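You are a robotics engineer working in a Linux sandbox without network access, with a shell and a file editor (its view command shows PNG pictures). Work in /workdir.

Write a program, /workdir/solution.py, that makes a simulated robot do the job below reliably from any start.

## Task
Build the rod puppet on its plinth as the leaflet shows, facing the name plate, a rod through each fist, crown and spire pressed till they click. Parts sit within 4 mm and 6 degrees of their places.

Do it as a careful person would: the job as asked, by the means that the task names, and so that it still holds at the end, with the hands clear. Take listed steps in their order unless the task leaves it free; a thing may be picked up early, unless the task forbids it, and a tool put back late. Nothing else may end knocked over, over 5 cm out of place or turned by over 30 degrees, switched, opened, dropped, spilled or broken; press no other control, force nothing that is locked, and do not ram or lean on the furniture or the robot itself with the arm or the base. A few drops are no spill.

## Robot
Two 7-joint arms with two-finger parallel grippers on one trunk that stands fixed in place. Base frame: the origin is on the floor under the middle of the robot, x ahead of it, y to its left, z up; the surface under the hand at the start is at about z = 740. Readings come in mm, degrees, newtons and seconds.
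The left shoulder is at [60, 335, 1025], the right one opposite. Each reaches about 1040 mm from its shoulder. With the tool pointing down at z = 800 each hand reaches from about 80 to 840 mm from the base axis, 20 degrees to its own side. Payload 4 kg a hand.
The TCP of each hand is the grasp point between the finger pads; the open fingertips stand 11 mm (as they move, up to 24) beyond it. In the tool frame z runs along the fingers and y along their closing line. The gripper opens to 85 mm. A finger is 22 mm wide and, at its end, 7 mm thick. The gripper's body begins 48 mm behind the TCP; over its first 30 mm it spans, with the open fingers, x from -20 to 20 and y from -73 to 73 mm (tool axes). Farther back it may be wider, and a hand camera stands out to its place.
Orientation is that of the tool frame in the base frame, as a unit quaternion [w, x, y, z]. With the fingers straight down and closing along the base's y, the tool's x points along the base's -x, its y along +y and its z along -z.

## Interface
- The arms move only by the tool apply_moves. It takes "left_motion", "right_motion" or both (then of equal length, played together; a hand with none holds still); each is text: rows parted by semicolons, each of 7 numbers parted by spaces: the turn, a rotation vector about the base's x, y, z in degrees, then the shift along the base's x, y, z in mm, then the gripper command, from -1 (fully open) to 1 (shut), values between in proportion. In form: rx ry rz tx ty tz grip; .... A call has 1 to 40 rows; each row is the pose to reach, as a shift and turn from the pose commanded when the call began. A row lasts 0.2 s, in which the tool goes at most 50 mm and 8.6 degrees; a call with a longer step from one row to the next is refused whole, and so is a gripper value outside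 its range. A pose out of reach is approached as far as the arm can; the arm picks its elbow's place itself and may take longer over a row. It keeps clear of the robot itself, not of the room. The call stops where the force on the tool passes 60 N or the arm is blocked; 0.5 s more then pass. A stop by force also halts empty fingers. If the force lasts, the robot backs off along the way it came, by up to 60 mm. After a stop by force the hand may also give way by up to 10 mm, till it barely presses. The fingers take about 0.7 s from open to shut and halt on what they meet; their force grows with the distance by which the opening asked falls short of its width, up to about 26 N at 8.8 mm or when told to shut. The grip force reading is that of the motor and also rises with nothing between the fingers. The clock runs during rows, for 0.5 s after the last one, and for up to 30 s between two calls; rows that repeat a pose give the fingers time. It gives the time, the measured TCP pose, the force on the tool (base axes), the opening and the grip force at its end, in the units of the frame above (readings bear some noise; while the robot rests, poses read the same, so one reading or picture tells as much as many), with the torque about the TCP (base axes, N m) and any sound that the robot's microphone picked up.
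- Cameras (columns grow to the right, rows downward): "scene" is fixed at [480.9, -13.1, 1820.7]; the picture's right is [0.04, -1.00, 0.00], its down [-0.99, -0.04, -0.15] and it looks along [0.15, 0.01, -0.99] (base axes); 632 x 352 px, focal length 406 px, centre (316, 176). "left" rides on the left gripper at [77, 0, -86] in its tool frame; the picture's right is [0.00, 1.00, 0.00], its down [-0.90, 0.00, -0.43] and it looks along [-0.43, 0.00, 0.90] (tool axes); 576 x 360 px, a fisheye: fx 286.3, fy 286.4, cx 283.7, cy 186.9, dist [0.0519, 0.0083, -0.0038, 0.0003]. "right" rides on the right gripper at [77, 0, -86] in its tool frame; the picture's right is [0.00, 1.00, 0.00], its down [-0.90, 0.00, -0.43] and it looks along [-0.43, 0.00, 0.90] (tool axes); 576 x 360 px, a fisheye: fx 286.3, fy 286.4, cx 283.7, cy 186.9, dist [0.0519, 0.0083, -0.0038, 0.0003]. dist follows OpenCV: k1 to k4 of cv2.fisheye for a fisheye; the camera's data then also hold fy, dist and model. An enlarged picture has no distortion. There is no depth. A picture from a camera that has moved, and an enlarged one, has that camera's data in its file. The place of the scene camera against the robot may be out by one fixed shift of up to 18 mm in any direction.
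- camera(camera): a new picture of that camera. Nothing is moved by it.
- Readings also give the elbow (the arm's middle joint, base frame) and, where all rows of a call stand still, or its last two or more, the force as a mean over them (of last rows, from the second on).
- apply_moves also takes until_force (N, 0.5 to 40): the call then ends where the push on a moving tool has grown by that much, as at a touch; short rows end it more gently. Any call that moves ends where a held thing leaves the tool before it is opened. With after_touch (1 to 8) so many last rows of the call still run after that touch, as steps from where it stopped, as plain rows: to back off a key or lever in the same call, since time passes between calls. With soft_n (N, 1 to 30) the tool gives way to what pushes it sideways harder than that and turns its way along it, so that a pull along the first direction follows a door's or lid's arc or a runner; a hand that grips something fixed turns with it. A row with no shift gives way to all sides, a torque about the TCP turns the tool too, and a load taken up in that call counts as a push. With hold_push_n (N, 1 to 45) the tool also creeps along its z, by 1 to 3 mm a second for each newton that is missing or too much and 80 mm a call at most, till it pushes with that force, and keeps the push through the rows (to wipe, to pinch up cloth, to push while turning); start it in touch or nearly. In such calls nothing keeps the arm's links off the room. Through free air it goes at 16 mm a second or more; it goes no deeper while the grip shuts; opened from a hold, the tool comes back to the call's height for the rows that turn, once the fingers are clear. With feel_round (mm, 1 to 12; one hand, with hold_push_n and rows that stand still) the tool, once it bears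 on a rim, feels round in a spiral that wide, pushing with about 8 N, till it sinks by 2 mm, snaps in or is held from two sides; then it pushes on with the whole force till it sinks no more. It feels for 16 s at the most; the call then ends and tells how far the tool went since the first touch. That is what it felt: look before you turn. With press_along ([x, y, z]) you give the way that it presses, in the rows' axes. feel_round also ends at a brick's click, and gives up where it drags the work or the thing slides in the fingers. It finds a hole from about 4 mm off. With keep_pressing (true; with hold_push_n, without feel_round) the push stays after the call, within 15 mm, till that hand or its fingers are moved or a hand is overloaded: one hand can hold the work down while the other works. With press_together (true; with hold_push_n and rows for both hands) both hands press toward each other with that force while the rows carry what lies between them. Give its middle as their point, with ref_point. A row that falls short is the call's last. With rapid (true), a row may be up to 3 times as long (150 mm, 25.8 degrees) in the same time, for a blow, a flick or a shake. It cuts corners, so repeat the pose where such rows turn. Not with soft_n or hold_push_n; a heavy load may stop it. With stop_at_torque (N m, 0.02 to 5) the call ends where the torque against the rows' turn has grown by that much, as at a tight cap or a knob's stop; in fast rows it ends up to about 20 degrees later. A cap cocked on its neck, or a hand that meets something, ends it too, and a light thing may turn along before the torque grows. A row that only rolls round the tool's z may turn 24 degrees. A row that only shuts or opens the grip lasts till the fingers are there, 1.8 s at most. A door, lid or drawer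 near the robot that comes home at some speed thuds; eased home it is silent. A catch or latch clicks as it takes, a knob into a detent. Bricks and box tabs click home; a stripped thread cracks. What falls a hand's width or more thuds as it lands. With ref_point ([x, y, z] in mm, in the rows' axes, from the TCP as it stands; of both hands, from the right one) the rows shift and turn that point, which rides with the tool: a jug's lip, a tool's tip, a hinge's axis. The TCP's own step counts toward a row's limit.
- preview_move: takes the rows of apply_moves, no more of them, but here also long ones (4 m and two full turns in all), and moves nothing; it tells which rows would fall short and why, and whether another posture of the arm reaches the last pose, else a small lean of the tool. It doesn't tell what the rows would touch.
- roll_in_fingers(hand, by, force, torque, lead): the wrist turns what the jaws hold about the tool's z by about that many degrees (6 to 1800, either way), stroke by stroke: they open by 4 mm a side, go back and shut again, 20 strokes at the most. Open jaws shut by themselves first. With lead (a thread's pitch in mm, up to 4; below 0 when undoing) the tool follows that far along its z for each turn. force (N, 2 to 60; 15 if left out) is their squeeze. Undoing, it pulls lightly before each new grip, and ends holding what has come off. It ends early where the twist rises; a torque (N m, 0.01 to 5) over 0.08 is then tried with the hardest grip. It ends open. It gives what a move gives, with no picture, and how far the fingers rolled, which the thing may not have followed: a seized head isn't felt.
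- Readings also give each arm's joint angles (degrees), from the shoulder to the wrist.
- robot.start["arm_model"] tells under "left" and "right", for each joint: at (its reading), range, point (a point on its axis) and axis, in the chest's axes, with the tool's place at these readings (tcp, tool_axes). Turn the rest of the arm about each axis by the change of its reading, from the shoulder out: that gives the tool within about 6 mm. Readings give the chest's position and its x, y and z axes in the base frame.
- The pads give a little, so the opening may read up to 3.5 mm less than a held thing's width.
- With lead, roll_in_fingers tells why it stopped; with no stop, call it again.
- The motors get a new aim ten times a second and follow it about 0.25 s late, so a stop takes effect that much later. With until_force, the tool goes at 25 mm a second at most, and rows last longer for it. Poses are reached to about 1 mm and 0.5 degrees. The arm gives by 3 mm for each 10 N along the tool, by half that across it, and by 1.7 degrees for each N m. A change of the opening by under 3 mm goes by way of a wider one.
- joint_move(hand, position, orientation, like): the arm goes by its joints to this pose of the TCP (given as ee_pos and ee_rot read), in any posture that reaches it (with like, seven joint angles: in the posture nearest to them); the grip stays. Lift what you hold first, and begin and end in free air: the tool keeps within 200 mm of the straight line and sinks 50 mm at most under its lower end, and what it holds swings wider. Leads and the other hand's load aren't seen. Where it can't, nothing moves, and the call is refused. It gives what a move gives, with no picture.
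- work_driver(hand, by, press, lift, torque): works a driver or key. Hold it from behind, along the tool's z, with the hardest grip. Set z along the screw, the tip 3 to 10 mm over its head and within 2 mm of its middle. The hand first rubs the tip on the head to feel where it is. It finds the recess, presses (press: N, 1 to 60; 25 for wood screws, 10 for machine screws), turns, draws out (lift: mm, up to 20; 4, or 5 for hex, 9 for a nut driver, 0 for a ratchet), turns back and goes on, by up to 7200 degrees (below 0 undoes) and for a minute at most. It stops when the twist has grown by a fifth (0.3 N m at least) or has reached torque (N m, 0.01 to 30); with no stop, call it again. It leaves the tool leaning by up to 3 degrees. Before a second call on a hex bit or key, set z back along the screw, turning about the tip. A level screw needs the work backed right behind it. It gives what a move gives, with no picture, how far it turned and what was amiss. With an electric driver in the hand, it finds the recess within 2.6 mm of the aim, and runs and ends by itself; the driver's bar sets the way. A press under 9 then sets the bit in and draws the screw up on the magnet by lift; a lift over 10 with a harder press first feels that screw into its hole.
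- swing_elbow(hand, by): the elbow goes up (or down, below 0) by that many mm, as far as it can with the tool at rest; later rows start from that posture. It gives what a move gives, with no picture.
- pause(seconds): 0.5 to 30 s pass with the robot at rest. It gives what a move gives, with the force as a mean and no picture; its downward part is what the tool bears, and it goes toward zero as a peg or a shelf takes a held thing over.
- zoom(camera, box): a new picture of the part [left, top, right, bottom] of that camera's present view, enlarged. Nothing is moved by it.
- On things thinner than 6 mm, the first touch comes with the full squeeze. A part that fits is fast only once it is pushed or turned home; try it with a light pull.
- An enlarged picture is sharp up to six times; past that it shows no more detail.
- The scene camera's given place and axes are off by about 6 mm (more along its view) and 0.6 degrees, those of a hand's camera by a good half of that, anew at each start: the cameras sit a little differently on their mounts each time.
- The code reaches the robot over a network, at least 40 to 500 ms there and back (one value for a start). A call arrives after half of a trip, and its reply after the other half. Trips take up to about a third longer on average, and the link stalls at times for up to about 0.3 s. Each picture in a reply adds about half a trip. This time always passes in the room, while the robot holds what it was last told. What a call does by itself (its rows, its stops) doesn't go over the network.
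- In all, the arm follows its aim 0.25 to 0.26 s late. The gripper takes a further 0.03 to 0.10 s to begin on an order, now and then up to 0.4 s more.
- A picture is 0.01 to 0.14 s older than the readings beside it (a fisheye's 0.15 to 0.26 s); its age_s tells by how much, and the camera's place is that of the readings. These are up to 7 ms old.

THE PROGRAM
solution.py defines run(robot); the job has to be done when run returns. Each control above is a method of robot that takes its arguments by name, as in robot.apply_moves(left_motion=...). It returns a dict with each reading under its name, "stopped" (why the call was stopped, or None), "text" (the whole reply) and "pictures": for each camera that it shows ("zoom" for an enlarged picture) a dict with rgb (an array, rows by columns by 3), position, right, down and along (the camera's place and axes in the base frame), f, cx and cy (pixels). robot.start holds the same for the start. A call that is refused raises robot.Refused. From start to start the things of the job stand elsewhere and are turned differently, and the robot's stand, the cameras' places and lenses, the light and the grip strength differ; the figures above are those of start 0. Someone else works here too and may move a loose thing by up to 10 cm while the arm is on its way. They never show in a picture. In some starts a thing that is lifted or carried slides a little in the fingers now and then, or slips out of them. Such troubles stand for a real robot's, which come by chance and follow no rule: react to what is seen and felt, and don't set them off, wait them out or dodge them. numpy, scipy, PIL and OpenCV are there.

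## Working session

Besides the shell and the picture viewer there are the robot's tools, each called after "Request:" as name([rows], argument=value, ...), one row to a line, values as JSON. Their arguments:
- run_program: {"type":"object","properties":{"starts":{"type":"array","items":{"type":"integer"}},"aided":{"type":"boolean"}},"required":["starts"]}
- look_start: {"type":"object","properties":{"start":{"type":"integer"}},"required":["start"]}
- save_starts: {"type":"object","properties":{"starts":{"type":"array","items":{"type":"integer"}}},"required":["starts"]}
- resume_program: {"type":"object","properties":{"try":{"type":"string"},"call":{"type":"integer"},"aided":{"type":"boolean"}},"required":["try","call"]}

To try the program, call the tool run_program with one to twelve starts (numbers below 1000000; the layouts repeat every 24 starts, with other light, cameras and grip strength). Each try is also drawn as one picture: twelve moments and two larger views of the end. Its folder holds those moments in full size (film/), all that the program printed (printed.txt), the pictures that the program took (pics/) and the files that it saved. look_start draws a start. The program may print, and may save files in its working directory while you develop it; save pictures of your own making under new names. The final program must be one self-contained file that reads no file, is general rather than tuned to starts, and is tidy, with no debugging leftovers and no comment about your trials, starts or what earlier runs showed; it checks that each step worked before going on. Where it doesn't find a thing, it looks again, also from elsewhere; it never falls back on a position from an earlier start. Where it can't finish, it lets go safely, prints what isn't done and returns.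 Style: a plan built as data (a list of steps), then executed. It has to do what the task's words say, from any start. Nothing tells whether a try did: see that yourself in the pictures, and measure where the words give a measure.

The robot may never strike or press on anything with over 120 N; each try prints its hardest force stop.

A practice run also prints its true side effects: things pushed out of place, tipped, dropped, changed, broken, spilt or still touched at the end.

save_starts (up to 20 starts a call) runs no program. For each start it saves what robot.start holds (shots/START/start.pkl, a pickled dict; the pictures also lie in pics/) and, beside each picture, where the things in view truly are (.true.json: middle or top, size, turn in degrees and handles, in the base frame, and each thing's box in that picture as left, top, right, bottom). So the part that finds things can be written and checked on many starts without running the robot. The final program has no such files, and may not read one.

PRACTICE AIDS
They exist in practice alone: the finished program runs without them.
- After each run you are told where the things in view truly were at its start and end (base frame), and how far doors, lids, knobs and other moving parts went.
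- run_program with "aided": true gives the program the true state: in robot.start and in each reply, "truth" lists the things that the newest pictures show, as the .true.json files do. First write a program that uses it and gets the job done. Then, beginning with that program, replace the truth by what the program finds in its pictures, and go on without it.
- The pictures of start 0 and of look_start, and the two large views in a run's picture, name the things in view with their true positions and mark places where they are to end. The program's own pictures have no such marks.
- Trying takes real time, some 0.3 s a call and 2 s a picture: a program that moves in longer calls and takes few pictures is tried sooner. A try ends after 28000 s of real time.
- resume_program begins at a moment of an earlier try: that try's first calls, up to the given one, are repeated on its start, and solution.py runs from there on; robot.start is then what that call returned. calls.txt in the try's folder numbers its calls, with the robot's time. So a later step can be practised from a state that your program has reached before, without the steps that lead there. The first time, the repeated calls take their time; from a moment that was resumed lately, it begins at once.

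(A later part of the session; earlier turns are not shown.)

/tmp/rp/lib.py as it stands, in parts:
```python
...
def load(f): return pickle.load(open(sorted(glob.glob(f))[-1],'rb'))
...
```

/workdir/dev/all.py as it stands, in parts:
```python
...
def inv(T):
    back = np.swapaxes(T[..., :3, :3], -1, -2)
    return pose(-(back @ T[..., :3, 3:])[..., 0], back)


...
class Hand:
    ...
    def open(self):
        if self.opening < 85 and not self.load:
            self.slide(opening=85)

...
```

```bash
cd /workdir; grep -n -B2 -A3 "would meet" runs/026_*/log.txt | cut -c1-420 | head -60; grep -c "would meet" runs/02[345]_*/log.txt
```

```text
runs/026_start101/log.txt-477-357 802s apply_moves L 3r 0.0 0.0 0.0 0.0 0.0 0.0 -1.0 -> [719.4, -55.4, 925.3] [0.1, -0.4, 0.2] 85.1 
runs/026_start101/log.txt-478-358 804s apply_moves L 7r 0.0 0.0 0.0 -17.6 2.8 17.5 -1.0 8 -> [702.3, -53.1, 943.0] [0.8, 0.2, 0.0] 85.1 
runs/026_start101/log.txt:479:359 805s apply_moves L 4r 0.0 0.0 0.0 -28.1 4.5 28.1 -1.0 -> [702.5, -53.0, 942.5] [0.0, 0.7, -0.4] 85.1 {'left hand out of reach, approached as far as the arm can': 'row 1 (row 1: the arm would meet the other arm; short by 13.0 mm and 0.0 degrees)'}
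runs/026_start101/log.txt-480-   # !! fit_part NoWay the left arm falls short
runs/026_start101/log.txt-481-   # < fit_part cpu 25
runs/026_start101/log.txt-482-   # > recover
--
runs/026_start113/log.txt-234-182 419s apply_moves L 16r -0.1 -0.2 0.0 -0.1 0.2 -7.9 1.0 4.0 -> [651.5, -53.1, 1019.5] [-0.2, 0.0, -0.5] 55.7 
runs/026_start113/log.txt-235-   # < enter cpu 18
runs/026_start113/log.txt:236:183 427s apply_moves L 40r -0.1 -0.2 -0.0 0.8 0.3 -186.0 1.0 4.0 -> [651.7, -53.8, 938.1] [0.6, -1.1, -0.5] 54.6 {'left hand out of reach, approached as far as the arm can': 'row 18 (row 18: the arm would meet the other arm; short by 4.0 mm and 0.0 degrees)'}
runs/026_start113/log.txt-237-184 433s apply_moves L 27r 0.0 0.0 0.0 0.0 0.0 125.2 1.0 10 -> [650.6, -53.7, 1063.2] [0.1, -0.1, -1.5] 54.6 
runs/026_start113/log.txt-238-   # !! fit_part NoWay the left arm falls short
runs/026_start113/log.txt-239-   # < fit_part cpu 18
--
runs/026_start115/log.txt-402-290 630s apply_moves L 16r -0.3 -0.2 -0.0 0.2 -0.2 -8.2 1.0 4.0 -> [719.0, -55.6, 1009.1] [-0.9, 0.1, -0.1] 75.6 
runs/026_start115/log.txt-403-   # < enter cpu 16
runs/026_start115/log.txt:404:291 637s apply_moves L 21r -0.1 0.4 0.0 0.2 -0.4 -77.0 1.0 4.0 -> [718.2, -55.6, 938.8] [0.2, -0.1, -0.4] 75.6 {'left hand out of reach, approached as far as the arm can': 'row 20 (row 20: the arm would meet the other arm; short by 6.0 mm and 0.0 degrees)'}
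runs/026_start115/log.txt-405-292 642s apply_moves L 24r 0.0 0.0 0.0 0.0 0.0 114.1 1.0 10 -> [718.5, -56.1, 1052.0] [0.5, 0.0, -0.2] 75.6 
runs/026_start115/log.txt-406-   # !! fit_part NoWay the left arm falls short
runs/026_start115/log.txt-407-   # < fit_part cpu 17
--
runs/026_start115/log.txt-459-324 724s apply_moves L 16r -0.2 0.6 -0.1 0.4 0.2 -8.2 1.0 4.0 -> [718.6, -55.5, 1007.0] [-0.1, -0.6, -1.4] 75.6 
runs/026_start115/log.txt-460-   # < enter cpu 25
runs/026_start115/log.txt:461:325 731s apply_moves L 21r 0.2 -0.1 0.1 0.2 -0.4 -76.5 1.0 4.0 -> [718.7, -55.9, 937.6] [-0.4, 0.3, -1.3] 75.6 {'left hand out of reach, approached as far as the arm can': 'row 20 (row 20: the arm would meet the other arm; short by 6.0 mm and 0.0 degrees)'}
runs/026_start115/log.txt-462-326 736s apply_moves L 24r 0.0 0.0 0.0 0.0 0.0 114.8 1.0 10 -> [719.1, -54.9, 1052.8] [-0.3, -0.3, -0.4] 75.6 
runs/026_start115/log.txt-463-   # !! fit_part NoWay the left arm falls short
runs/026_start115/log.txt-464-   # < fit_part cpu 26
runs/023_start48/log.txt:0
runs/023_start52/log.txt:0
runs/023_start54/log.txt:0
runs/023_start55/log.txt:0
runs/023_start58/log.txt:0
runs/023_start60/log.txt:0
runs/023_start61/log.txt:0
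runs/024_start62/log.txt:0
runs/024_start63/log.txt:0
runs/024_start64/log.txt:0
runs/024_start66/log.txt:0
runs/024_start67/log.txt:0
runs/024_start69/log.txt:0
runs/024_start70/log.txt:0
runs/025_start72/log.txt:0
runs/025_start78/log.txt:12
runs/025_start81/log.txt:0
runs/025_start89/log.txt:0
runs/025_start91/log.txt:4
runs/025_start94/log.txt:0
```

```bash
cd /workdir; sed -n 196,236p runs/026_start113/log.txt | cut -c1-230; grep -h "would meet" runs/025_*/log.txt | cut -c1-330 | head -8; cat src/30_kin.py
```

```text
158 368s zoom  right [130, 39, 576, 214] -> 
159 368s zoom  left [206, 202, 372, 360] -> 
160 368s zoom  right [212, 67, 361, 165] -> 
   # look 6: skirt m=0.89 L=997 d=[-0.6  0.6 -0.2] r=[-0.  -0.1 -0.4] E=[ 0.4  0.3 -0.4] tilt 0/0
   # look 6: centre rod m=0.89 L=458 d=[-0.1  0.3 -0. ] r=[-0.2 -0.   0. ] E=[-0.3  0.7 -0. ] tilt 0/0
   # < sight cpu 8
   # doubt 2.12
161 379s apply_moves L 10r -0.1 0.1 0.0 0.4 -0.7 -25.7 1.0 4.0 -> [651.6, -53.7, 1037.7] [0.5, 1.0, -1.3] 55.7 
   # > sight skirt left centre rod
162 380s pause  0.5 -> [0.7, 0.4, -0.8] [0.4, -0.3, -0.4] 
163 380s zoom  left [181, 139, 377, 360] -> 
164 380s zoom  right [161, 39, 576, 213] -> 
165 380s zoom  left [205, 202, 372, 360] -> 
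166 380s zoom  right [239, 67, 361, 163] -> 
   # look 7: skirt m=0.91 L=1009 d=[0.4 0.1 0.1] r=[-0. -0. -0.] E=[-0.1  0.5  0.1] tilt 0/0
   # look 7: centre rod m=0.89 L=428 d=[-0.2  0.3  0. ] r=[-0.1 -0.  -0. ] E=[-0.   1.3 -0. ] tilt 0/0
   # doubt 1.78
   # > watch right
167 389s joint_move  right [660.0, -228.0, 963.0] [-0.39, 0.83, -0.33, 0.21] [-21.0, 31.0, -19.0, 110.0, -88.0, 27.0, 42.0] -> [660.2, -227.7, 963.8] [0.2, 0.8, -0.2] 85.1 1 
168 393s joint_move  right [654.0, -360.0, 1002.0] [-0.12, 0.68, -0.61, 0.38] [-8.0, 22.0, -23.0, 109.0, -100.0, -33.0, 22.0] -> [654.1, -360.2, 1002.2] [-0.1, 0.2, 1.1] 85.1 3 
169 397s joint_move  right [433.0, -442.0, 1168.0] [-0.11, -0.33, 0.76, -0.55] [6.0, 13.0, -27.0, 108.0, -114.0, -99.0, -1.0] -> [433.0, -442.2, 1168.4] [0.1, 0.0, 0.4] 85.1 3 
170 399s joint_move  right [589.0, -451.0, 916.0] [0.25, 0.7, -0.48, 0.47] [13.0, 42.0, -6.0, 112.0, -91.0, -66.0, 22.0] -> [589.2, -450.3, 915.7] [-0.2, -0.7, -0.6] 85.1 1 
171 402s joint_move  right [463.0, -81.0, 801.0] [0.0, 0.9, -0.24, 0.36] [47.0, 43.0, -12.0, 123.0, -87.0, -47.0, 8.0] -> [462.9, -81.1, 800.2] [-0.2, 0.6, 0.5] 85.1 1 
172 404s joint_move  right [461.0, -8.0, 931.0] [-0.12, 0.74, -0.53, 0.4] [54.0, 35.0, -17.0, 106.0, -110.0, -66.0, -7.0] -> [461.5, -7.5, 931.2] [0.0, -0.5, 0.3] 85.1 1 
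173 405s joint_move  right [403.0, -25.0, 965.0] [-0.08, 0.69, -0.52, 0.49] [65.0, 37.0, -17.0, 106.0, -114.0, -83.0, -12.0] -> [403.1, -25.0, 965.4] [-0.1, -0.8, 0.9] 85.1 1 
   # > sight skirt left centre rod
174 406s pause  0.5 -> [0.1, 0.3, -1.5] [0.3, 0.3, 0.0] 
175 406s zoom  left [180, 138, 377, 360] -> 
176 406s zoom  right [32, 52, 354, 256] -> 
177 406s zoom  left [205, 202, 371, 360] -> 
178 406s zoom  right [88, 72, 199, 173] -> 
   # look 8: skirt m=0.92 L=1899 d=[ 0.2 -0.1 -0.3] r=[0.  0.  0.1] E=[ 0.1  0.3 -0.2] tilt 0/0
   # look 8: centre rod m=0.91 L=934 d=[-0.3 -0.5  0.1] r=[ 0.3 -0.1  0.1] E=[ 0.   0.8 -0. ] tilt 0/0
   # < sight cpu 4
   # doubt 0.15
179 412s apply_moves L 5r -0.1 0.1 0.0 -0.5 -0.0 -7.0 1.0 4.0 -> [650.5, -53.4, 1030.9] [0.8, -0.5, -1.8] 55.7 
180 414s apply_moves L 5r 0.4 0.2 -0.0 0.3 -0.1 -3.2 1.0 4.0 -> [651.4, -54.1, 1027.4] [0.1, -0.2, -1.1] 55.7 
181 415s pause  0.5 -> [-0.4, -1.0, -1.2] [-0.5, 0.2, 0.8] 
182 419s apply_moves L 16r -0.1 -0.2 0.0 -0.1 0.2 -7.9 1.0 4.0 -> [651.5, -53.1, 1019.5] [-0.2, 0.0, -0.5] 55.7 
   # < enter cpu 18
183 427s apply_moves L 40r -0.1 -0.2 -0.0 0.8 0.3 -186.0 1.0 4.0 -> [651.7, -53.8, 938.1] [0.6, -1.1, -0.5] 54.6 {'left hand out of reach, approached as far as the arm can': 'row 18 (row 18: the arm would meet the other arm; short
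174 377s apply_moves L 40r 0.1 0.1 0.0 0.3 -0.2 -185.6 1.0 4.0 -> [714.9, -56.0, 946.6] [-0.4, 0.3, -0.7] 55.1 {'left hand out of reach, approached as far as the arm can': 'row 17 (row 17: the arm would meet the other arm; short by 5.0 mm and 0.0 degrees)'}
175 380s apply_moves L 40r 0.1 0.2 0.2 0.1 -0.6 -66.9 1.0 4.0 -> [714.9, -56.5, 938.4] [-0.6, 0.1, -0.9] 55.1 {'left hand out of reach, approached as far as the arm can': 'row 6 (row 6: the arm would meet the other arm; short by 3.0 mm and 0.0 degrees)'}
182 399s apply_moves L 40r -0.2 0.0 -0.1 -0.5 -0.3 -143.9 1.0 5 -> [715.4, -57.9, 939.0] [-0.5, 0.1, -0.6] 55.1 {'left hand out of reach, approached as far as the arm can': 'row 17 (row 17: the arm would meet the other arm; short by 6.0 mm and 0.0 degrees)'}
189 418s apply_moves L 40r 0.1 0.1 -0.0 0.1 -0.2 -145.1 1.0 8 -> [714.0, -57.4, 938.6] [-0.4, -0.6, -1.1] 55.1 {'left hand out of reach, approached as far as the arm can': 'row 17 (row 17: the arm would meet the other arm; short by 5.0 mm and 0.0 degrees)'}
224 509s apply_moves L 40r 0.2 0.1 -0.0 0.6 0.6 -185.8 1.0 4.0 -> [714.9, -57.3, 938.5] [0.2, -1.0, -0.2] 54.6 {'left hand out of reach, approached as far as the arm can': 'row 18 (row 18: the arm would meet the other arm; short by 5.0 mm and 0.0 degrees)'}
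225 510s apply_moves L 40r -0.1 0.4 0.0 0.2 -0.1 -62.7 1.0 4.0 -> [714.9, -57.5, 939.1] [-0.1, -0.1, 0.7] 54.6 {'left hand out of reach, approached as far as the arm can': 'row 3 (row 3: the arm would meet the other arm; short by 4.0 mm and 0.0 degrees)'}
232 528s apply_moves L 40r -0.0 -0.2 0.1 0.1 -0.3 -143.8 1.0 5 -> [715.5, -57.0, 937.1] [1.7, 0.2, -1.8] 54.6 {'left hand out of reach, approached as far as the arm can': 'row 17 (row 17: the arm would meet the other arm; short by 4.0 mm and 0.0 degrees)'}
239 547s apply_moves L 40r 0.0 -0.1 0.0 -0.4 -0.1 -141.2 1.0 8 -> [716.2, -57.1, 938.5] [-0.2, 0.3, -1.2] 54.6 {'left hand out of reach, approached as far as the arm can': 'row 17 (row 17: the arm would meet the other arm; short by 6.0 mm and 0.0 degrees)'}

# -------------------------------------------------------------------------------------- kinematics

UPPER_LINK, LOWER_LINK, WRIST_TO_TCP = 420.8, 314.4, 309.6
SWIVELS = np.arange(-60, 101, 10.0)


def _spin(axis, degrees):
    """Rotations about the y (1) or z (2) axis."""
    c, s = np.cos(np.radians(degrees)), np.sin(np.radians(degrees))
    i, j = (axis + 1) % 3, (axis + 2) % 3
    R = np.zeros(np.shape(degrees) + (3, 3))
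    R[..., axis, axis], R[..., i, i], R[..., j, j], R[..., j, i], R[..., i, j] = 1, c, c, s, -s
    return R


def _zyz(R):
    return np.degrees(np.stack([np.arctan2(R[..., 1, 2], R[..., 0, 2]),
                                np.arccos(np.clip(R[..., 2, 2], -1, 1)),
                                np.arctan2(R[..., 2, 1], -R[..., 2, 0])], -1))


def wrap(degrees):
    return (degrees + 180) % 360 - 180


class Chain:
    """An arm as ball shoulder, hinged elbow and ball wrist: near enough to plan postures with."""

    def __init__(self, model, chest):
        points, axes = np.array(model["point"]), np.array(model["axis"])
        self.shoulder = np.array([*points[0, :2], 0.0]) + chest
        self.outward = np.sign(points[0, 1])
        self.limits = np.array(model["range"])
        along = {0: Z, 2: points[3] - points[1], 4: points[5] - points[3], 6: points[6] - points[5]}
        self.signs = np.array([np.sign(axes[i] @ along[i]) if i in along else 1 for i in range(7)])
        self.flange = np.eye(3)
        bare = self.forward(np.array(model["at"]))[0][:3, :3]
        self.flange = rot(Z * round(rotvec(bare.T @ np.array(model["tool_axes"]).T)[2] / 90) * 90)

    def forward(self, q):
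        """Tool pose, elbow and wrist at these joint angles."""
        a = q * self.signs
        R = _spin(2, a[..., 0]) @ _spin(1, a[..., 1]) @ _spin(2, a[..., 2])
        elbow = self.shoulder + UPPER_LINK * R[..., 2]
        R = R @ _spin(1, a[..., 3])
        wrist = elbow + LOWER_LINK * R[..., 2]
        R = R @ _spin(2, a[..., 4]) @ _spin(1, a[..., 5]) @ _spin(2, a[..., 6]) @ self.flange
        return pose(wrist + WRIST_TO_TCP * R[..., 2], R), elbow, wrist

    def postures(self, T):
        """Joint angles [..., posture, 7] for every elbow swivel and either bend of the wrist."""
        T = T[..., None, :, :]
        span = T[..., :3, 3] - WRIST_TO_TCP * T[..., :3, 2] - self.shoulder
        d = np.clip(norm(span, axis=-1, keepdims=True), 150, UPPER_LINK + LOWER_LINK - 0.01)
        along = unit(span)
        up = unit(Z - along * along[..., 2:])
        side = np.cross(up, along) * self.outward
        foot = (UPPER_LINK ** 2 - LOWER_LINK ** 2 + d ** 2) / (2 * d)
        swivel = np.radians(SWIVELS)[:, None]
        elbow = foot * along + np.sqrt(UPPER_LINK ** 2 - foot ** 2) * (np.cos(swivel) * up + np.sin(swivel) * side)
        fore = d * along - elbow
        hinge = np.cross(elbow, fore)
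        wrist = _zyz(np.swapaxes(axes_from(fore, hinge), -1, -2) @ T[..., :3, :3] @ self.flange.T)
        q = np.concatenate([_zyz(axes_from(elbow, hinge)), angle(elbow, fore)[..., None], wrist], -1)
        flipped = q * [1, 1, 1, 1, 1, -1, 1] + [0, 0, 0, 0, 180, 0, 180]
        return wrap(np.concatenate([q, flipped], -2) * self.signs)

    def steady(self, q):
        """Whether the arm can halt in a posture: clear of its limits and of singular ones."""
        return (np.all((q > self.limits[:, 0] + 5) & (q < self.limits[:, 1] - 5))
                and q[1] > 8 and q[3] > 20 and abs(q[5]) > 12)

    def strain(self, q):
        """0 for an easy posture, growing towards joint limits and singular postures; inf past them."""
        room = np.minimum(q - self.limits[:, 0], self.limits[:, 1] - q)
        cost = np.sum(np.clip(1 - room / [25, 20, 25, 30, 30, 20, 30], 0, None) ** 2, -1) * 3
        cost += 4 * np.clip(1 - abs(q[..., 5]) / 40, 0, None) ** 2 + 3 * np.clip(1 - q[..., 1] / 25, 0, None) ** 2
        cost += 2 * (q[..., 4] / 150) ** 4 + 8 * np.clip(1 - q[..., 3] / 45, 0, None) ** 2
        return np.where(room.min(-1) < 5, np.inf, cost)
```

```bash
cd /workdir; grep -E "=====|!!|look .*(torso|upper arm)" runs/026_start111/log.txt | cut -c1-200 | sed -n 1,120p; ls /tmp/bench/st1
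```

```text
   # ===== 0 centre rod  call 0 sim 0 real 0 cpu 1 mem 90
   # !! sight Trouble the centre rod can't be made out
   # ===== 1 skirt  call 137 sim 333 real 622 cpu 208 mem 431
   # ===== 2 belt  call 191 sim 460 real 778 cpu 253 mem 431
   # ===== 3 torso  call 236 sim 540 real 874 cpu 269 mem 431
   # look 15: torso m=0.82 L=994 d=[ 0.1 -0.4  0.4] r=[-0.6  0.2 -0.6] E=[-1.8 -0.3  0.5] yaw+0 tilt 0/0
   # look 16: torso m=0.82 L=2203 d=[ 0.9 -0.  -0.1] r=[0.2 0.5 0.6] E=[-0.3 -1.2  0.5] yaw+1 tilt 0/1
   # look 17: torso m=0.83 L=2236 d=[ 0.2  0.  -0.2] r=[-0.  -0.3  0.1] E=[-0.4 -1.1  0.1] yaw+0 tilt 0/1
   # look 18: torso m=0.81 L=3726 d=[0.  0.  0.8] r=[ 0.1 -0.1 -0.1] E=[-0.4 -1.1  0.7] yaw+0 tilt 0/1
   # look 19: torso m=0.79 L=1696 d=[0.  0.3 0.3] r=[-0.1 -0.3 -0.5] E=[-0.  -0.6  1.4] yaw-0 tilt 0/0
   # ===== 4 wing  call 294 sim 671 real 998 cpu 298 mem 431
   # !! pickings NoWay no hand can pick up the wing
   # look 22: torso m=0.85 L=1910 d=[-0.8  0.1  0.7] r=[0.  0.2 0.6] E=[-0.1 -0.5  0.7] yaw+0 tilt 0/0
   # look 23: torso m=0.81 L=1747 d=[-0.1  0.2  1. ] r=[ 0.4 -0.2 -0.3] E=[ 0.  -0.4  0.7] yaw-0 tilt 1/0
   # look 24: torso m=0.80 L=3076 d=[-0.4  0.3  1.1] r=[-0.3 -0.2  0.4] E=[-0.4 -0.6  0.8] yaw+0 tilt 0/0
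   # look 25: torso m=0.65 L=1151 d=[ 2.8 -0.2  0.2] r=[ 0.4  0.3 -1.8] E=[ 1.8 -0.7 -0.3] yaw+1 tilt 1/0
   # look 26: torso m=0.58 L=1220 d=[ 0.8 -1.3  0.6] r=[ 0.1  0.1 -3.8] E=[-0.7 -1.2  0. ] yaw+1 tilt 1/0
   # look 27: torso m=0.62 L=1332 d=[ 0.2 -0.6  0.8] r=[-0.1 -0.2 -0.4] E=[-1.2 -0.6  0. ] yaw+0 tilt 1/0
   # look 28: torso m=0.73 L=3072 d=[ 0.6 -0.8  1.2] r=[-0.2  0.1  0.4] E=[-1.  -0.6  0.3] yaw+1 tilt 0/0
   # look 29: torso m=0.81 L=1630 d=[ 0.3 -0.   1.1] r=[-0.2  0.2 -0.4] E=[-1.4 -0.1  0. ] yaw+0 tilt 0/0
   # look 30: torso m=0.54 L=2847 d=[ 1.  -2.1  0.7] r=[ 1.  -0.2 -0.7] E=[-0.6 -2.3 -0.8] yaw-0 tilt 1/0
   # !! sight Lost the torso can't be made out
   # look 31: torso m=0.82 L=1932 d=[ 0.2 -0.1  0.5] r=[-0.7  0.4  0.5] E=[-1.   0.4  0.9] yaw+0 tilt 1/0
   # look 32: torso m=0.79 L=1700 d=[ 0.3 -0.4  1. ] r=[ 0.3 -0.6  0.1] E=[-0.6  0.1  1. ] yaw+0 tilt 1/0
   # look 33: torso m=0.80 L=2966 d=[ 0.3 -0.   0.9] r=[-0.  -0.3  0.2] E=[-1.   0.1  0.9] yaw+0 tilt 1/0
   # look 34: torso m=0.82 L=1206 d=[0.7 0.1 0.5] r=[-0.4  0.1 -1.8] E=[-0.8 -0.3  0.6] yaw-0 tilt 0/0
   # look 35: torso m=0.80 L=1136 d=[-0.6  1.   0.5] r=[-0.9  0.3  5.4] E=[-1.7 -0.4  0.3] yaw-1 tilt 1/1
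   # ===== 5 collar  call 544 sim 1121 real 1438 cpu 384 mem 431
   # !! grip Lost the fingers didn't close on the collar
   # ===== 6 left upper arm  call 737 sim 1488 real 1706 cpu 439 mem 442
   # look 43: left upper arm m=0.90 L=544 d=[ 0.6 -0.4 -0.1] r=[ 0.2 -0.6 -0.1] E=[-0.4  0.8  2.5] yaw+0 tilt 87/86
   # look 44: left upper arm m=0.73 L=341 d=[-0.8  1.1  0.4] r=[-0.5  0.6 -0.3] E=[-0.3 -1.2  1.7] yaw+0 tilt 146/147
   # look 45: left upper arm m=0.80 L=384 d=[-1.3 -1.2  0. ] r=[ 0.4 -0.   0.6] E=[ 0.1 -1.1  1.2] yaw-0 tilt 89/89
   # look 46: left upper arm m=0.62 L=816 d=[-0.3 -1.6 -1. ] r=[-0.1  0.6  0.6] E=[-0.1  0.1  0.1] yaw+1 tilt 1/0
   # look 46: torso m=0.85 L=900 d=[ 1.5 -0.4  0.5] r=[ 0.5  0.  -0.3] E=[-0.1 -0.2 -0.5] yaw-1 tilt 0/0
   # look 47: left upper arm m=0.62 L=817 d=[ 0.  -0.2  0.2] r=[-0.6  0.4  0.5] E=[-1.1 -0.2  0.1] yaw+1 tilt 1/1
   # look 47: torso m=0.73 L=839 d=[ 1.4 -0.7  0.2] r=[ 0.2 -0.3 -0.4] E=[ 0.4 -0.4 -0.5] yaw-1 tilt 1/0
   # look 48: left upper arm m=0.59 L=696 d=[-0.  -0.1  0.1] r=[-0.1  0.1  0.1] E=[-0.2 -0.1 -0.4] yaw+1 tilt 0/2
   # look 48: torso m=0.76 L=730 d=[ 2.3 -1.1  0.2] r=[0.6 0.  1.7] E=[ 1.1  0.  -0.4] yaw-0 tilt 1/1
   # look 49: left upper arm m=0.86 L=882 d=[-1.2  0.6 -0.1] r=[ 1.7  1.2 -0.7] E=[-0.1  0.3  0.7] yaw+0 tilt 3/3
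   # look 49: torso m=0.87 L=646 d=[ 2.  -0.1  0.4] r=[-0.6  0.1 -0.6] E=[-0.5 -0.4  0.2] yaw+0 tilt 1/0
   # ===== 7 right upper arm  call 826 sim 1689 real 1987 cpu 479 mem 442
   # look 50: right upper arm m=0.90 L=499 d=[-0.4 -0.2  0.2] r=[ 0.   1.  -0.5] E=[-1.5  0.8  2.6] yaw-0 tilt 90/90
   # !! grip Lost the fingers didn't close on the right upper arm
   # look 51: right upper arm m=0.91 L=479 d=[-0.2 -0.1 -0.4] r=[0.4 0.1 0.1] E=[-0.9  1.   2.4] yaw+0 tilt 90/90
   # look 52: right upper arm m=0.87 L=533 d=[-0.5  1.6 -0.7] r=[ 0.9 -0.4  0.8] E=[-1.3 -0.3  1.1] yaw+1 tilt 64/64
   # look 53: right upper arm m=0.66 L=974 d=[-0.7 -0.1 -0.6] r=[ 0.1 -0.4  1.1] E=[-1.4  0.1 -1.4] yaw+0 tilt 0/1
   # look 53: torso m=0.79 L=643 d=[1.4 0.1 0.5] r=[ 0.2 -0.9 -2.6] E=[-0.7  0.8  1. ] yaw-3 tilt 1/0
   # look 54: right upper arm m=0.72 L=949 d=[-0.2  0.5  2.6] r=[ 0.7 -0.7  0.5] E=[-2.4  0.1  1.7] yaw+1 tilt 3/2
   # look 54: torso m=0.73 L=689 d=[ 2.5  1.3 -0.4] r=[-1.1  0.7  0.6] E=[-0.2  1.8  0.3] yaw-2 tilt 1/0
   # look 55: right upper arm m=0.78 L=947 d=[-0.2  0.  -0.2] r=[ 0.1  0.9 -0.1] E=[-1.4  0.7  1.1] yaw+1 tilt 1/1
   # look 55: torso m=0.70 L=734 d=[ 2.6  1.3 -0.2] r=[-0.3  0.2 -0.1] E=[-0.1  2.1  0.2] yaw-2 tilt 1/0
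   # look 56: right upper arm m=0.76 L=936 d=[-0.1 -0.2 -0.1] r=[-0.2  0.3 -0.3] E=[-1.9  0.6  1.2] yaw+1 tilt 1/1
   # look 56: torso m=0.71 L=689 d=[ 2.3  0.9 -0.3] r=[-0.4  0.2 -0.8] E=[-0.5  1.7 -0. ] yaw-3 tilt 1/0
   # look 57: right upper arm m=0.78 L=1577 d=[ 0.3  0.1 -0.3] r=[-0.1 -0.4 -0.2] E=[-1.7  0.7  0.9] yaw+1 tilt 1/1
   # look 57: torso m=0.78 L=1223 d=[ 1.  -0.6  0.5] r=[0.6 0.1 2.2] E=[-1.8  0.2  0.6] yaw-1 tilt 1/0
   # look 58: right upper arm m=0.79 L=613 d=[-0.3  0.7  0.7] r=[-0.2 -1.2  0.8] E=[-2.6  0.4  2. ] yaw+1 tilt 2/1
   # look 58: torso m=0.73 L=577 d=[ 0.9 -0.5  0.3] r=[-0.6 -1.  -1. ] E=[-1.7  0.4  0.2] yaw-1 tilt 2/0
   # look 59: right upper arm m=0.77 L=624 d=[-0.1  0.3  0.2] r=[-0.3  0.4 -0.3] E=[-2.7  1.   1.9] yaw+1 tilt 1/1
   # look 59: torso m=0.77 L=674 d=[ 1.1 -1.4  0.4] r=[ 0.2 -0.2  0.5] E=[-1.9  0.8  0.1] yaw-1 tilt 2/0
   # look 60: right upper arm m=0.76 L=653 d=[0.1 0.2 0.1] r=[-0.   0.1 -0.3] E=[-2.2  0.8  2.6] yaw+0 tilt 2/0
   # look 60: torso m=0.77 L=678 d=[ 1.1 -1.3  0.2] r=[-0.3 -0.1  0.6] E=[-1.1  1.  -0.3] yaw-0 tilt 2/0
   # look 61: right upper arm m=0.77 L=652 d=[ 0.   0.4 -0.2] r=[-0.1 -0.1  0.1] E=[-2.8  1.2  1.7] yaw+0 tilt 3/1
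   # look 61: torso m=0.74 L=735 d=[ 0.8 -1.6  0.4] r=[-0.2 -0.1  1.2] E=[-1.5  1.  -0.3] yaw-1 tilt 2/1
   # look 62: right upper arm m=0.75 L=1050 d=[-0.2 -0.5  1.2] r=[0.5 0.4 0.5] E=[-2.3  1.8  3.8] yaw+1 tilt 2/2
   # look 62: torso m=0.68 L=729 d=[ 0.7 -1.9  0.2] r=[0.4 0.9 1.7] E=[-1.8  1.1 -0.8] yaw-1 tilt 1/0
   # look 63: right upper arm m=0.90 L=497 d=[ 1.4  0.2 -1.3] r=[-0.8  0.1 -0.2] E=[-0.8  1.9  2.5] yaw+0 tilt 2/2
   # look 64: right upper arm m=0.74 L=569 d=[-1.  -0.2 -1.7] r=[ 0.1 -0.  -0.2] E=[-0.4  1.   0.2] yaw+0 tilt 3/2
   # look 64: torso m=0.66 L=278 d=[ 1.3 -2.1  0.5] r=[1.9 0.4 1.2] E=[-0.5  0.8 -0.7] yaw+1 tilt 1/0
   # look 65: right upper arm m=0.92 L=989 d=[ 0.   0.  -0.1] r=[ 0.2 -0.2 -0. ] E=[-0.4  2.1  0.1] yaw+0 tilt 3/2
   # look 65: torso m=0.73 L=542 d=[ 1.2 -1.4  0. ] r=[-1.2  1.2 -3.1] E=[-0.3  0.7 -0.8] yaw-2 tilt 1/0
   # ===== 8 left forearm  call 1047 sim 2086 real 2394 cpu 553 mem 442
   # look 67: left upper arm m=0.86 L=639 d=[1.2 0.8 1. ] r=[-0.5  0.5  2.1] E=[-0.9  1.4  0.2] yaw-1 tilt 3/3
   # look 68: left upper arm m=0.70 L=517 d=[-0.2 -0.5 -0.1] r=[ 0.5 -0.7  0.6] E=[-1.9  0.5 -0.9] yaw-0 tilt 3/3
   # look 69: left upper arm m=0.73 L=997 d=[ 0.2 -0.1  1. ] r=[-0.2  0.1 -0.3] E=[-1.1  1.1  0.2] yaw-1 tilt 3/3
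   # look 70: left upper arm m=0.62 L=425 d=[-2.   0.8  1.5] r=[-1.2  0.2  0.1] E=[-3.4  1.9  0.8] yaw-1 tilt 2/2
   # look 71: left upper arm m=0.63 L=448 d=[-0.1 -0.5  0.7] r=[ 0.4  0.5 -1.2] E=[-0.5  0.3  0.3] yaw-1 tilt 2/3
   # look 72: left upper arm m=0.68 L=923 d=[ 0.1 -0.5  0.7] r=[ 0.3 -0.2 -0.1] E=[-0.8  0.1  0. ] yaw-1 tilt 2/3
   # look 73: left upper arm m=0.63 L=438 d=[-1.2 -1.4  0. ] r=[ 0.1 -0.3  0. ] E=[-2.1 -0.7 -0.7] yaw-1 tilt 2/3
   # look 74: left upper arm m=0.67 L=476 d=[-1.9 -2.4  0.2] r=[-0.5 -0.9 -1.3] E=[-1.7 -0.6 -0.5] yaw-0 tilt 2/2
   # look 75: left upper arm m=0.69 L=951 d=[-0.2  0.   1.3] r=[-0.7  0.9 -0.6] E=[-0.1  1.3  0.9] yaw-1 tilt 1/2
   # look 76: left upper arm m=0.62 L=354 d=[2.8 0.1 1.3] r=[-2.4  0.6  2.5] E=[0.5 1.  1. ] yaw+1 tilt 2/1
   # look 77: left upper arm m=0.68 L=628 d=[0.2 0.7 0.8] r=[1.9 0.8 0.6] E=[-0.5  0.6  1. ] yaw+0 tilt 3/3
   # ===== 9 right forearm  call 1164 sim 2287 real 2617 cpu 605 mem 442
   # look 79: right upper arm m=0.93 L=790 d=[-0.6 -2.   0.9] r=[-0.2 -0.3 -0.7] E=[-1.  -0.5  0.5] yaw-1 tilt 3/3
   # look 80: right upper arm m=0.88 L=653 d=[-0.6 -2.1  0.9] r=[0.2 0.1 0.4] E=[-0.8 -0.6  0.3] yaw-1 tilt 3/3
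   # look 81: right upper arm m=0.86 L=520 d=[-0.1 -2.   0.9] r=[ 0.7 -0.7 -0.6] E=[-0.4 -0.4  0.4] yaw-0 tilt 3/2
   # look 82: right upper arm m=0.90 L=770 d=[-0.8 -2.5  1.1] r=[-0.2 -0.4  1.4] E=[-0.7 -0.6  0.6] yaw-0 tilt 3/3
   # ===== 10 left hand rod  call 1215 sim 2370 real 2698 cpu 617 mem 442
   # !! settle Trouble the left hand rod sticks above its seat
   # !! sight Lost the left forearm can't be made out
   # !! sight Lost the left forearm can't be made out
   # !! sight Lost the left forearm can't be made out
   # ===== 11 right hand rod  call 1580 sim 3055 real 3406 cpu 737 mem 442
   # !! pickings Lost the right hand rod wasn't found
   # !! pickings Lost the right hand rod wasn't found
   # !! pickings Lost the right hand rod wasn't found
   # !! pickings Lost the right hand rod wasn't found
   # !! pickings Lost the right hand rod wasn't found
   # ===== end call 1823 sim 3542 real 3850 cpu 839 mem 442
```

```bash
cd /workdir; cat runs/026_start111/printed.txt | head -30; grep -nE "surveyed|MISSED" runs/026_start111/log.txt | cut -c1-200; python3 - <<'E'
import pickle,glob,numpy as np
np.set_printoptions(suppress=True,precision=1)
for k in range(1,14):
    try: d=pickle.load(open(f'/workdir/runs/026_start111/scene{k}.pkl','rb'))['poses']
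    except Exception as e: continue
    P=np.linalg.inv(d['plinth']);print(k,d['plinth'][:3,3],[(n,(P@d[n])[:3,3].round(1).tolist()) for n in('belt','torso') if d[n] is not None])
E
awk '/===== 10/,0' runs/026_start111/log.txt | grep -vE "zoom|pause|joint_move" | cut -c1-190 | sed -n 1,75p
```

```text
centre rod: the centre rod can't be made out
wing: the torso can't be made out
collar: the collar isn't where it was
collar: the fingers didn't close on the collar
right upper arm: the fingers didn't close on the right upper arm
left hand rod: the left hand rod sticks above its seat
left hand rod: the left forearm can't be made out
left hand rod: the left forearm can't be made out
left hand rod: the left forearm can't be made out
right hand rod: the right hand rod wasn't found
right hand rod: the right hand rod wasn't found
right hand rod: the right hand rod wasn't found
right hand rod: the right hand rod wasn't found
right hand rod: the right hand rod wasn't found
Stopped, as the right hand rod couldn't be fitted.
Not done: belt, right hand rod, head, crown, spire
89:   # surveyed; missing: []
667:   # surveyed; missing: []
845:   # surveyed; missing: []
931:   # surveyed; missing: []
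1216:   # surveyed; missing: []
1904:   # surveyed; missing: []
1993:   # surveyed; missing: ['right hand rod']
2091:   # surveyed; missing: ['right hand rod']
2244:   # surveyed; missing: ['right hand rod']
2304:   # surveyed; missing: ['right hand rod']
2371:   # surveyed; missing: ['right hand rod']
2435:   # surveyed; missing: ['right hand rod']
1 [ 577.6 -129.   771.6] [('belt', [-237.2, 222.9, -30.2]), ('torso', [-104.7, 344.8, -11.0])]
2 [ 577.5 -128.8  770.3] [('belt', [1.3, -0.7, 98.1]), ('torso', [2.1, -0.3, 109.3])]
3 [ 577.8 -128.6  770.9] [('belt', [0.6, 0.0, 98.9]), ('torso', [0.4, -0.2, 109.9])]
4 [ 577.7 -129.   770.3] [('belt', [0.6, 0.0, 98.9]), ('torso', [0.4, -0.2, 109.9])]
5 [ 577.4 -128.8  770.4] [('belt', [0.3, 0.3, 99.7]), ('torso', [1.1, 1.0, 109.5])]
6 [ 578.  -129.3  770.4] [('belt', [-0.3, 1.6, 100.0]), ('torso', [0.5, 0.5, 108.3])]
7 [ 577.9 -129.3  770.7] [('belt', [0.6, 1.7, 100.1]), ('torso', [1.4, 0.7, 108.3])]
8 [ 578.  -129.   770.3] [('belt', [0.8, 1.4, 100.2]), ('torso', [1.6, 0.4, 108.5])]
9 [ 578.4 -129.2  770.8] [('belt', [0.1, 1.7, 100.3]), ('torso', [0.9, 0.7, 108.5])]
10 [ 577.9 -129.1  770.9] [('belt', [0.1, 1.7, 100.3]), ('torso', [0.9, 0.7, 108.5])]
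11 [ 578.  -128.9  770.3] [('belt', [0.1, 1.7, 100.3]), ('torso', [0.9, 0.7, 108.5])]
12 [ 578.1 -129.1  770.3] [('belt', [0.1, 1.7, 100.3]), ('torso', [0.9, 0.7, 108.5])]
   # ===== 10 left hand rod  call 1215 sim 2370 real 2698 cpu 617 mem 442
   # > pickings left hand rod
   # < pickings cpu 7
1216 2382s apply_moves R 2r 0.0 0.0 0.0 0.0 0.0 0.0 -1.0 -> [493.8, -109.0, 984.1] [0.2, -0.2, 0.5] 85.2 
   # > watch left
   # look 83: left hand rod m=0.94 L=387 d=[-0.3 -0.6 -0.5] r=[0.2 0.6 0.3] E=[-1.4  0.5  1.6] tilt 1/0
   # grasp at [  0.  -6. 200.] z=[-0.03  0.5  -0.87] y=[1.   0.05 0.  ] w=13.0; world z=[ 0.49 -0.04 -0.87]
   # > grip right left hand rod
1229 2401s apply_moves R 6r 0.2 0.6 0.3 13.6 -2.3 -21.8 0.5 -> [711.6, -390.6, 996.8] [-0.1, 0.2, 0.0] 23.3 
1230 2404s apply_moves R 9r 0.0 0.0 0.0 15.6 -1.3 -27.9 0.5 5 -> [729.0, -392.7, 969.0] [-0.3, 0.1, 0.2] 23.3 
1231 2406s apply_moves R 6r 0.0 0.0 0.0 3.8 -0.0 -7.5 0.5 5 -> [731.6, -391.8, 960.8] [0.0, -0.8, 0.2] 23.3 
1232 2407s apply_moves R 2r 0.0 0.0 0.0 0.0 0.0 0.0 1.0 -> [732.0, -392.2, 961.3] [0.3, -0.5, 0.2] 12.9 
1233 2410s apply_moves R 12r 0.0 0.0 0.0 0.0 0.0 65.0 1.0 -> [731.7, -392.5, 1026.0] [0.0, -0.3, -0.1] 12.9 
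   # > fit_part left hand rod right
   # > watch left
   # > enter left hand rod right left forearm
   # > sight left hand rod right left forearm
   # look 84: left hand rod m=0.81 L=647 d=[ 3.3 -1.8 -1.7] r=[-0.7 -2.4 -0.1] E=[ 2.3 -1.9 -1.3] tilt 2/1
   # look 84: left forearm m=0.87 L=757 d=[ 0.4 -1.2 -0.3] r=[ 0.1 -1.1  0.1] E=[-0.4 -1.   1. ] yaw-0 tilt 5/5
   # < sight cpu 4
   # doubt 0.29
1242 2427s apply_moves R 11r 0.8 2.1 -0.0 0.7 -1.5 -27.5 1.0 4.0 -> [584.5, -217.2, 1123.8] [-0.7, 0.4, 0.2] 12.9 
   # > sight left hand rod right left forearm
   # look 85: left hand rod m=0.79 L=663 d=[ 0.8 -0.5 -1.5] r=[-0.2 -0.6 -0. ] E=[ 2.4 -2.1 -2.1] tilt 1/2
   # look 85: left forearm m=0.86 L=789 d=[ 0.2 -1.1  0.1] r=[0.2 0.2 0. ] E=[-0.6 -0.9  1. ] yaw-0 tilt 5/5
   # doubt 0.23
1248 2432s apply_moves R 3r 0.1 0.8 0.0 0.0 0.1 -5.5 1.0 4.0 -> [584.3, -217.3, 1118.9] [0.7, -0.2, 0.5] 12.9 
   # > sight left hand rod right left forearm
   # look 86: left hand rod m=0.76 L=670 d=[ 0.8 -0.3 -0.7] r=[-0.2 -0.5  0. ] E=[ 2.8 -2.5 -3. ] tilt 1/2
   # look 86: left forearm m=0.86 L=786 d=[ 0.2 -1.2  0.1] r=[ 0.1  0.2 -0. ] E=[-0.6 -1.   1. ] yaw-0 tilt 5/5
   # doubt 0.31
1254 2436s apply_moves R 2r 0.3 0.6 0.0 0.2 0.0 0.4 1.0 4.0 -> [584.4, -217.2, 1118.9] [-0.6, 0.3, 0.3] 12.9 
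1255 2438s apply_moves R 4r 0.4 -0.2 0.0 0.1 -0.0 -3.0 1.0 4.0 -> [584.5, -217.1, 1115.9] [0.2, 0.1, 0.1] 12.9 
1257 2443s apply_moves R 16r -0.4 -0.2 -0.1 0.0 -0.1 -8.0 1.0 4.0 -> [584.6, -217.2, 1107.9] [-0.7, 0.4, 0.0] 12.9 
   # < enter cpu 7
1258 2450s apply_moves R 33r -0.1 0.3 0.0 -0.8 1.4 -125.7 1.0 4.0 -> [584.6, -216.0, 982.8] [-0.3, 0.6, -0.7] 12.9 
   # > enter left hand rod right plinth
   # > sight left hand rod right plinth
   # look 87: left hand rod m=0.79 L=558 d=[-0.1 -0.2 -1.9] r=[-0.1 -0.1  0.1] E=[ 2.9 -3.  -5. ] tilt 0/3
   # < sight cpu 4
   # doubt 0.26
1264 2457s apply_moves R 2r 0.2 0.1 -0.0 -0.1 -0.5 -1.3 1.0 4.0 -> [583.8, -216.0, 980.8] [0.3, 0.1, 0.5] 12.9 
1265 2459s apply_moves R 4r 0.2 0.1 -0.0 0.1 -0.2 -2.8 1.0 4.0 -> [583.6, -216.9, 977.5] [-0.5, -0.8, -0.4] 12.9 
1267 2464s apply_moves R 15r -0.2 -0.3 0.0 0.2 0.3 -7.6 1.0 4.0 -> [584.6, -216.5, 971.5] [0.2, -0.3, 2.3] 12.9 
   # < enter cpu 4
1268 2465s apply_moves R 4r 0.2 0.1 -0.0 -0.3 0.0 -9.6 1.0 4.0 -> [584.5, -216.6, 971.5] [0.2, 0.0, -0.1] 12.9 {'stopped': "stopped in row 3 (right hand): the force on the tool changed by as
   # > settle left hand rod right
1270 2468s apply_moves R 31r -0.0 -0.3 0.1 -0.3 0.0 -20.6 1.0 4.0 -> [583.5, -216.7, 971.5] [0.4, -0.2, 0.2] 12.9 {'stopped': "stopped in row 5 (right hand): the force on the tool changed by
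   # > sight left hand rod right plinth
   # look 88: left hand rod m=0.86 L=526 d=[-4.4  1.1 -0.3] r=[ 0.7  2.3 -0. ] E=[-1.1 -1.1 -4.7] tilt 3/4
   # doubt 1.84
1277 2476s apply_moves R 4r -0.7 -2.6 0.0 -0.5 0.1 0.6 1.0 4.0 -> [583.3, -216.6, 972.0] [0.4, -0.1, 0.9] 12.9 
1278 2478s apply_moves R 32r 0.1 0.4 -0.1 0.3 0.2 -21.2 1.0 5 -> [583.5, -216.3, 971.2] [-1.3, 0.2, 0.8] 12.9 {'stopped': "stopped in row 6 (right hand): the force on the tool changed by as 
   # > sight left hand rod right plinth
   # look 89: left hand rod m=0.84 L=515 d=[-0.5 -0.2 -0.1] r=[-0.1  0.3 -0. ] E=[-0.4 -1.4 -5. ] tilt 0/1
   # doubt 1.91
1285 2486s apply_moves R 2r 0.2 -0.1 -0.0 0.2 0.3 -0.5 1.0 5 -> [583.6, -215.8, 971.2] [-0.6, 0.0, 2.1] 12.9 
1286 2489s apply_moves R 31r -0.0 0.1 0.1 0.1 -0.2 -20.5 1.0 8 -> [584.7, -215.9, 971.2] [0.9, 0.2, 0.4] 12.9 {'stopped': "stopped in row 11 (right hand): the force on the tool changed by as
   # > sight left hand rod right plinth
   # look 90: left hand rod m=0.83 L=522 d=[-1.9  0.2 -0.2] r=[-0.   1.3  0.1] E=[-0.9 -1.4 -5.2] tilt 1/2
   # doubt 2.07
1293 2497s apply_moves R 3r -0.0 -1.5 -0.0 -0.3 -0.4 -0.1 1.0 8 -> [583.3, -217.3, 971.0] [-0.4, 0.8, -0.7] 12.9 
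   # !! settle Trouble the left hand rod sticks above its seat
   # < settle cpu 11
1294 2505s apply_moves R 38r 0.0 0.0 0.0 0.0 0.0 180.8 1.0 10 -> [583.3, -217.0, 1151.3] [0.6, 0.6, 0.7] 12.9 
   # < fit_part cpu 23
   # > recover
   # > fit_part left hand rod right
   # > watch left
   # > enter left hand rod right left forearm
   # > sight left hand rod right left forearm
   # look 91: left hand rod m=0.80 L=634 d=[ 1.7 -0.9  2.7] r=[-0.4 -0.8 -0. ] E=[ 1.5 -1.6 -3. ] tilt 1/1
   # look 91: left forearm m=0.42 L=776 d=[0. 0. 0.] r=[0. 0. 0.] E=[-9.8 -4.8  0.9] yaw-10 tilt 5/5
   # !! sight Lost the left forearm can't be made out
   # < sight cpu 4
```

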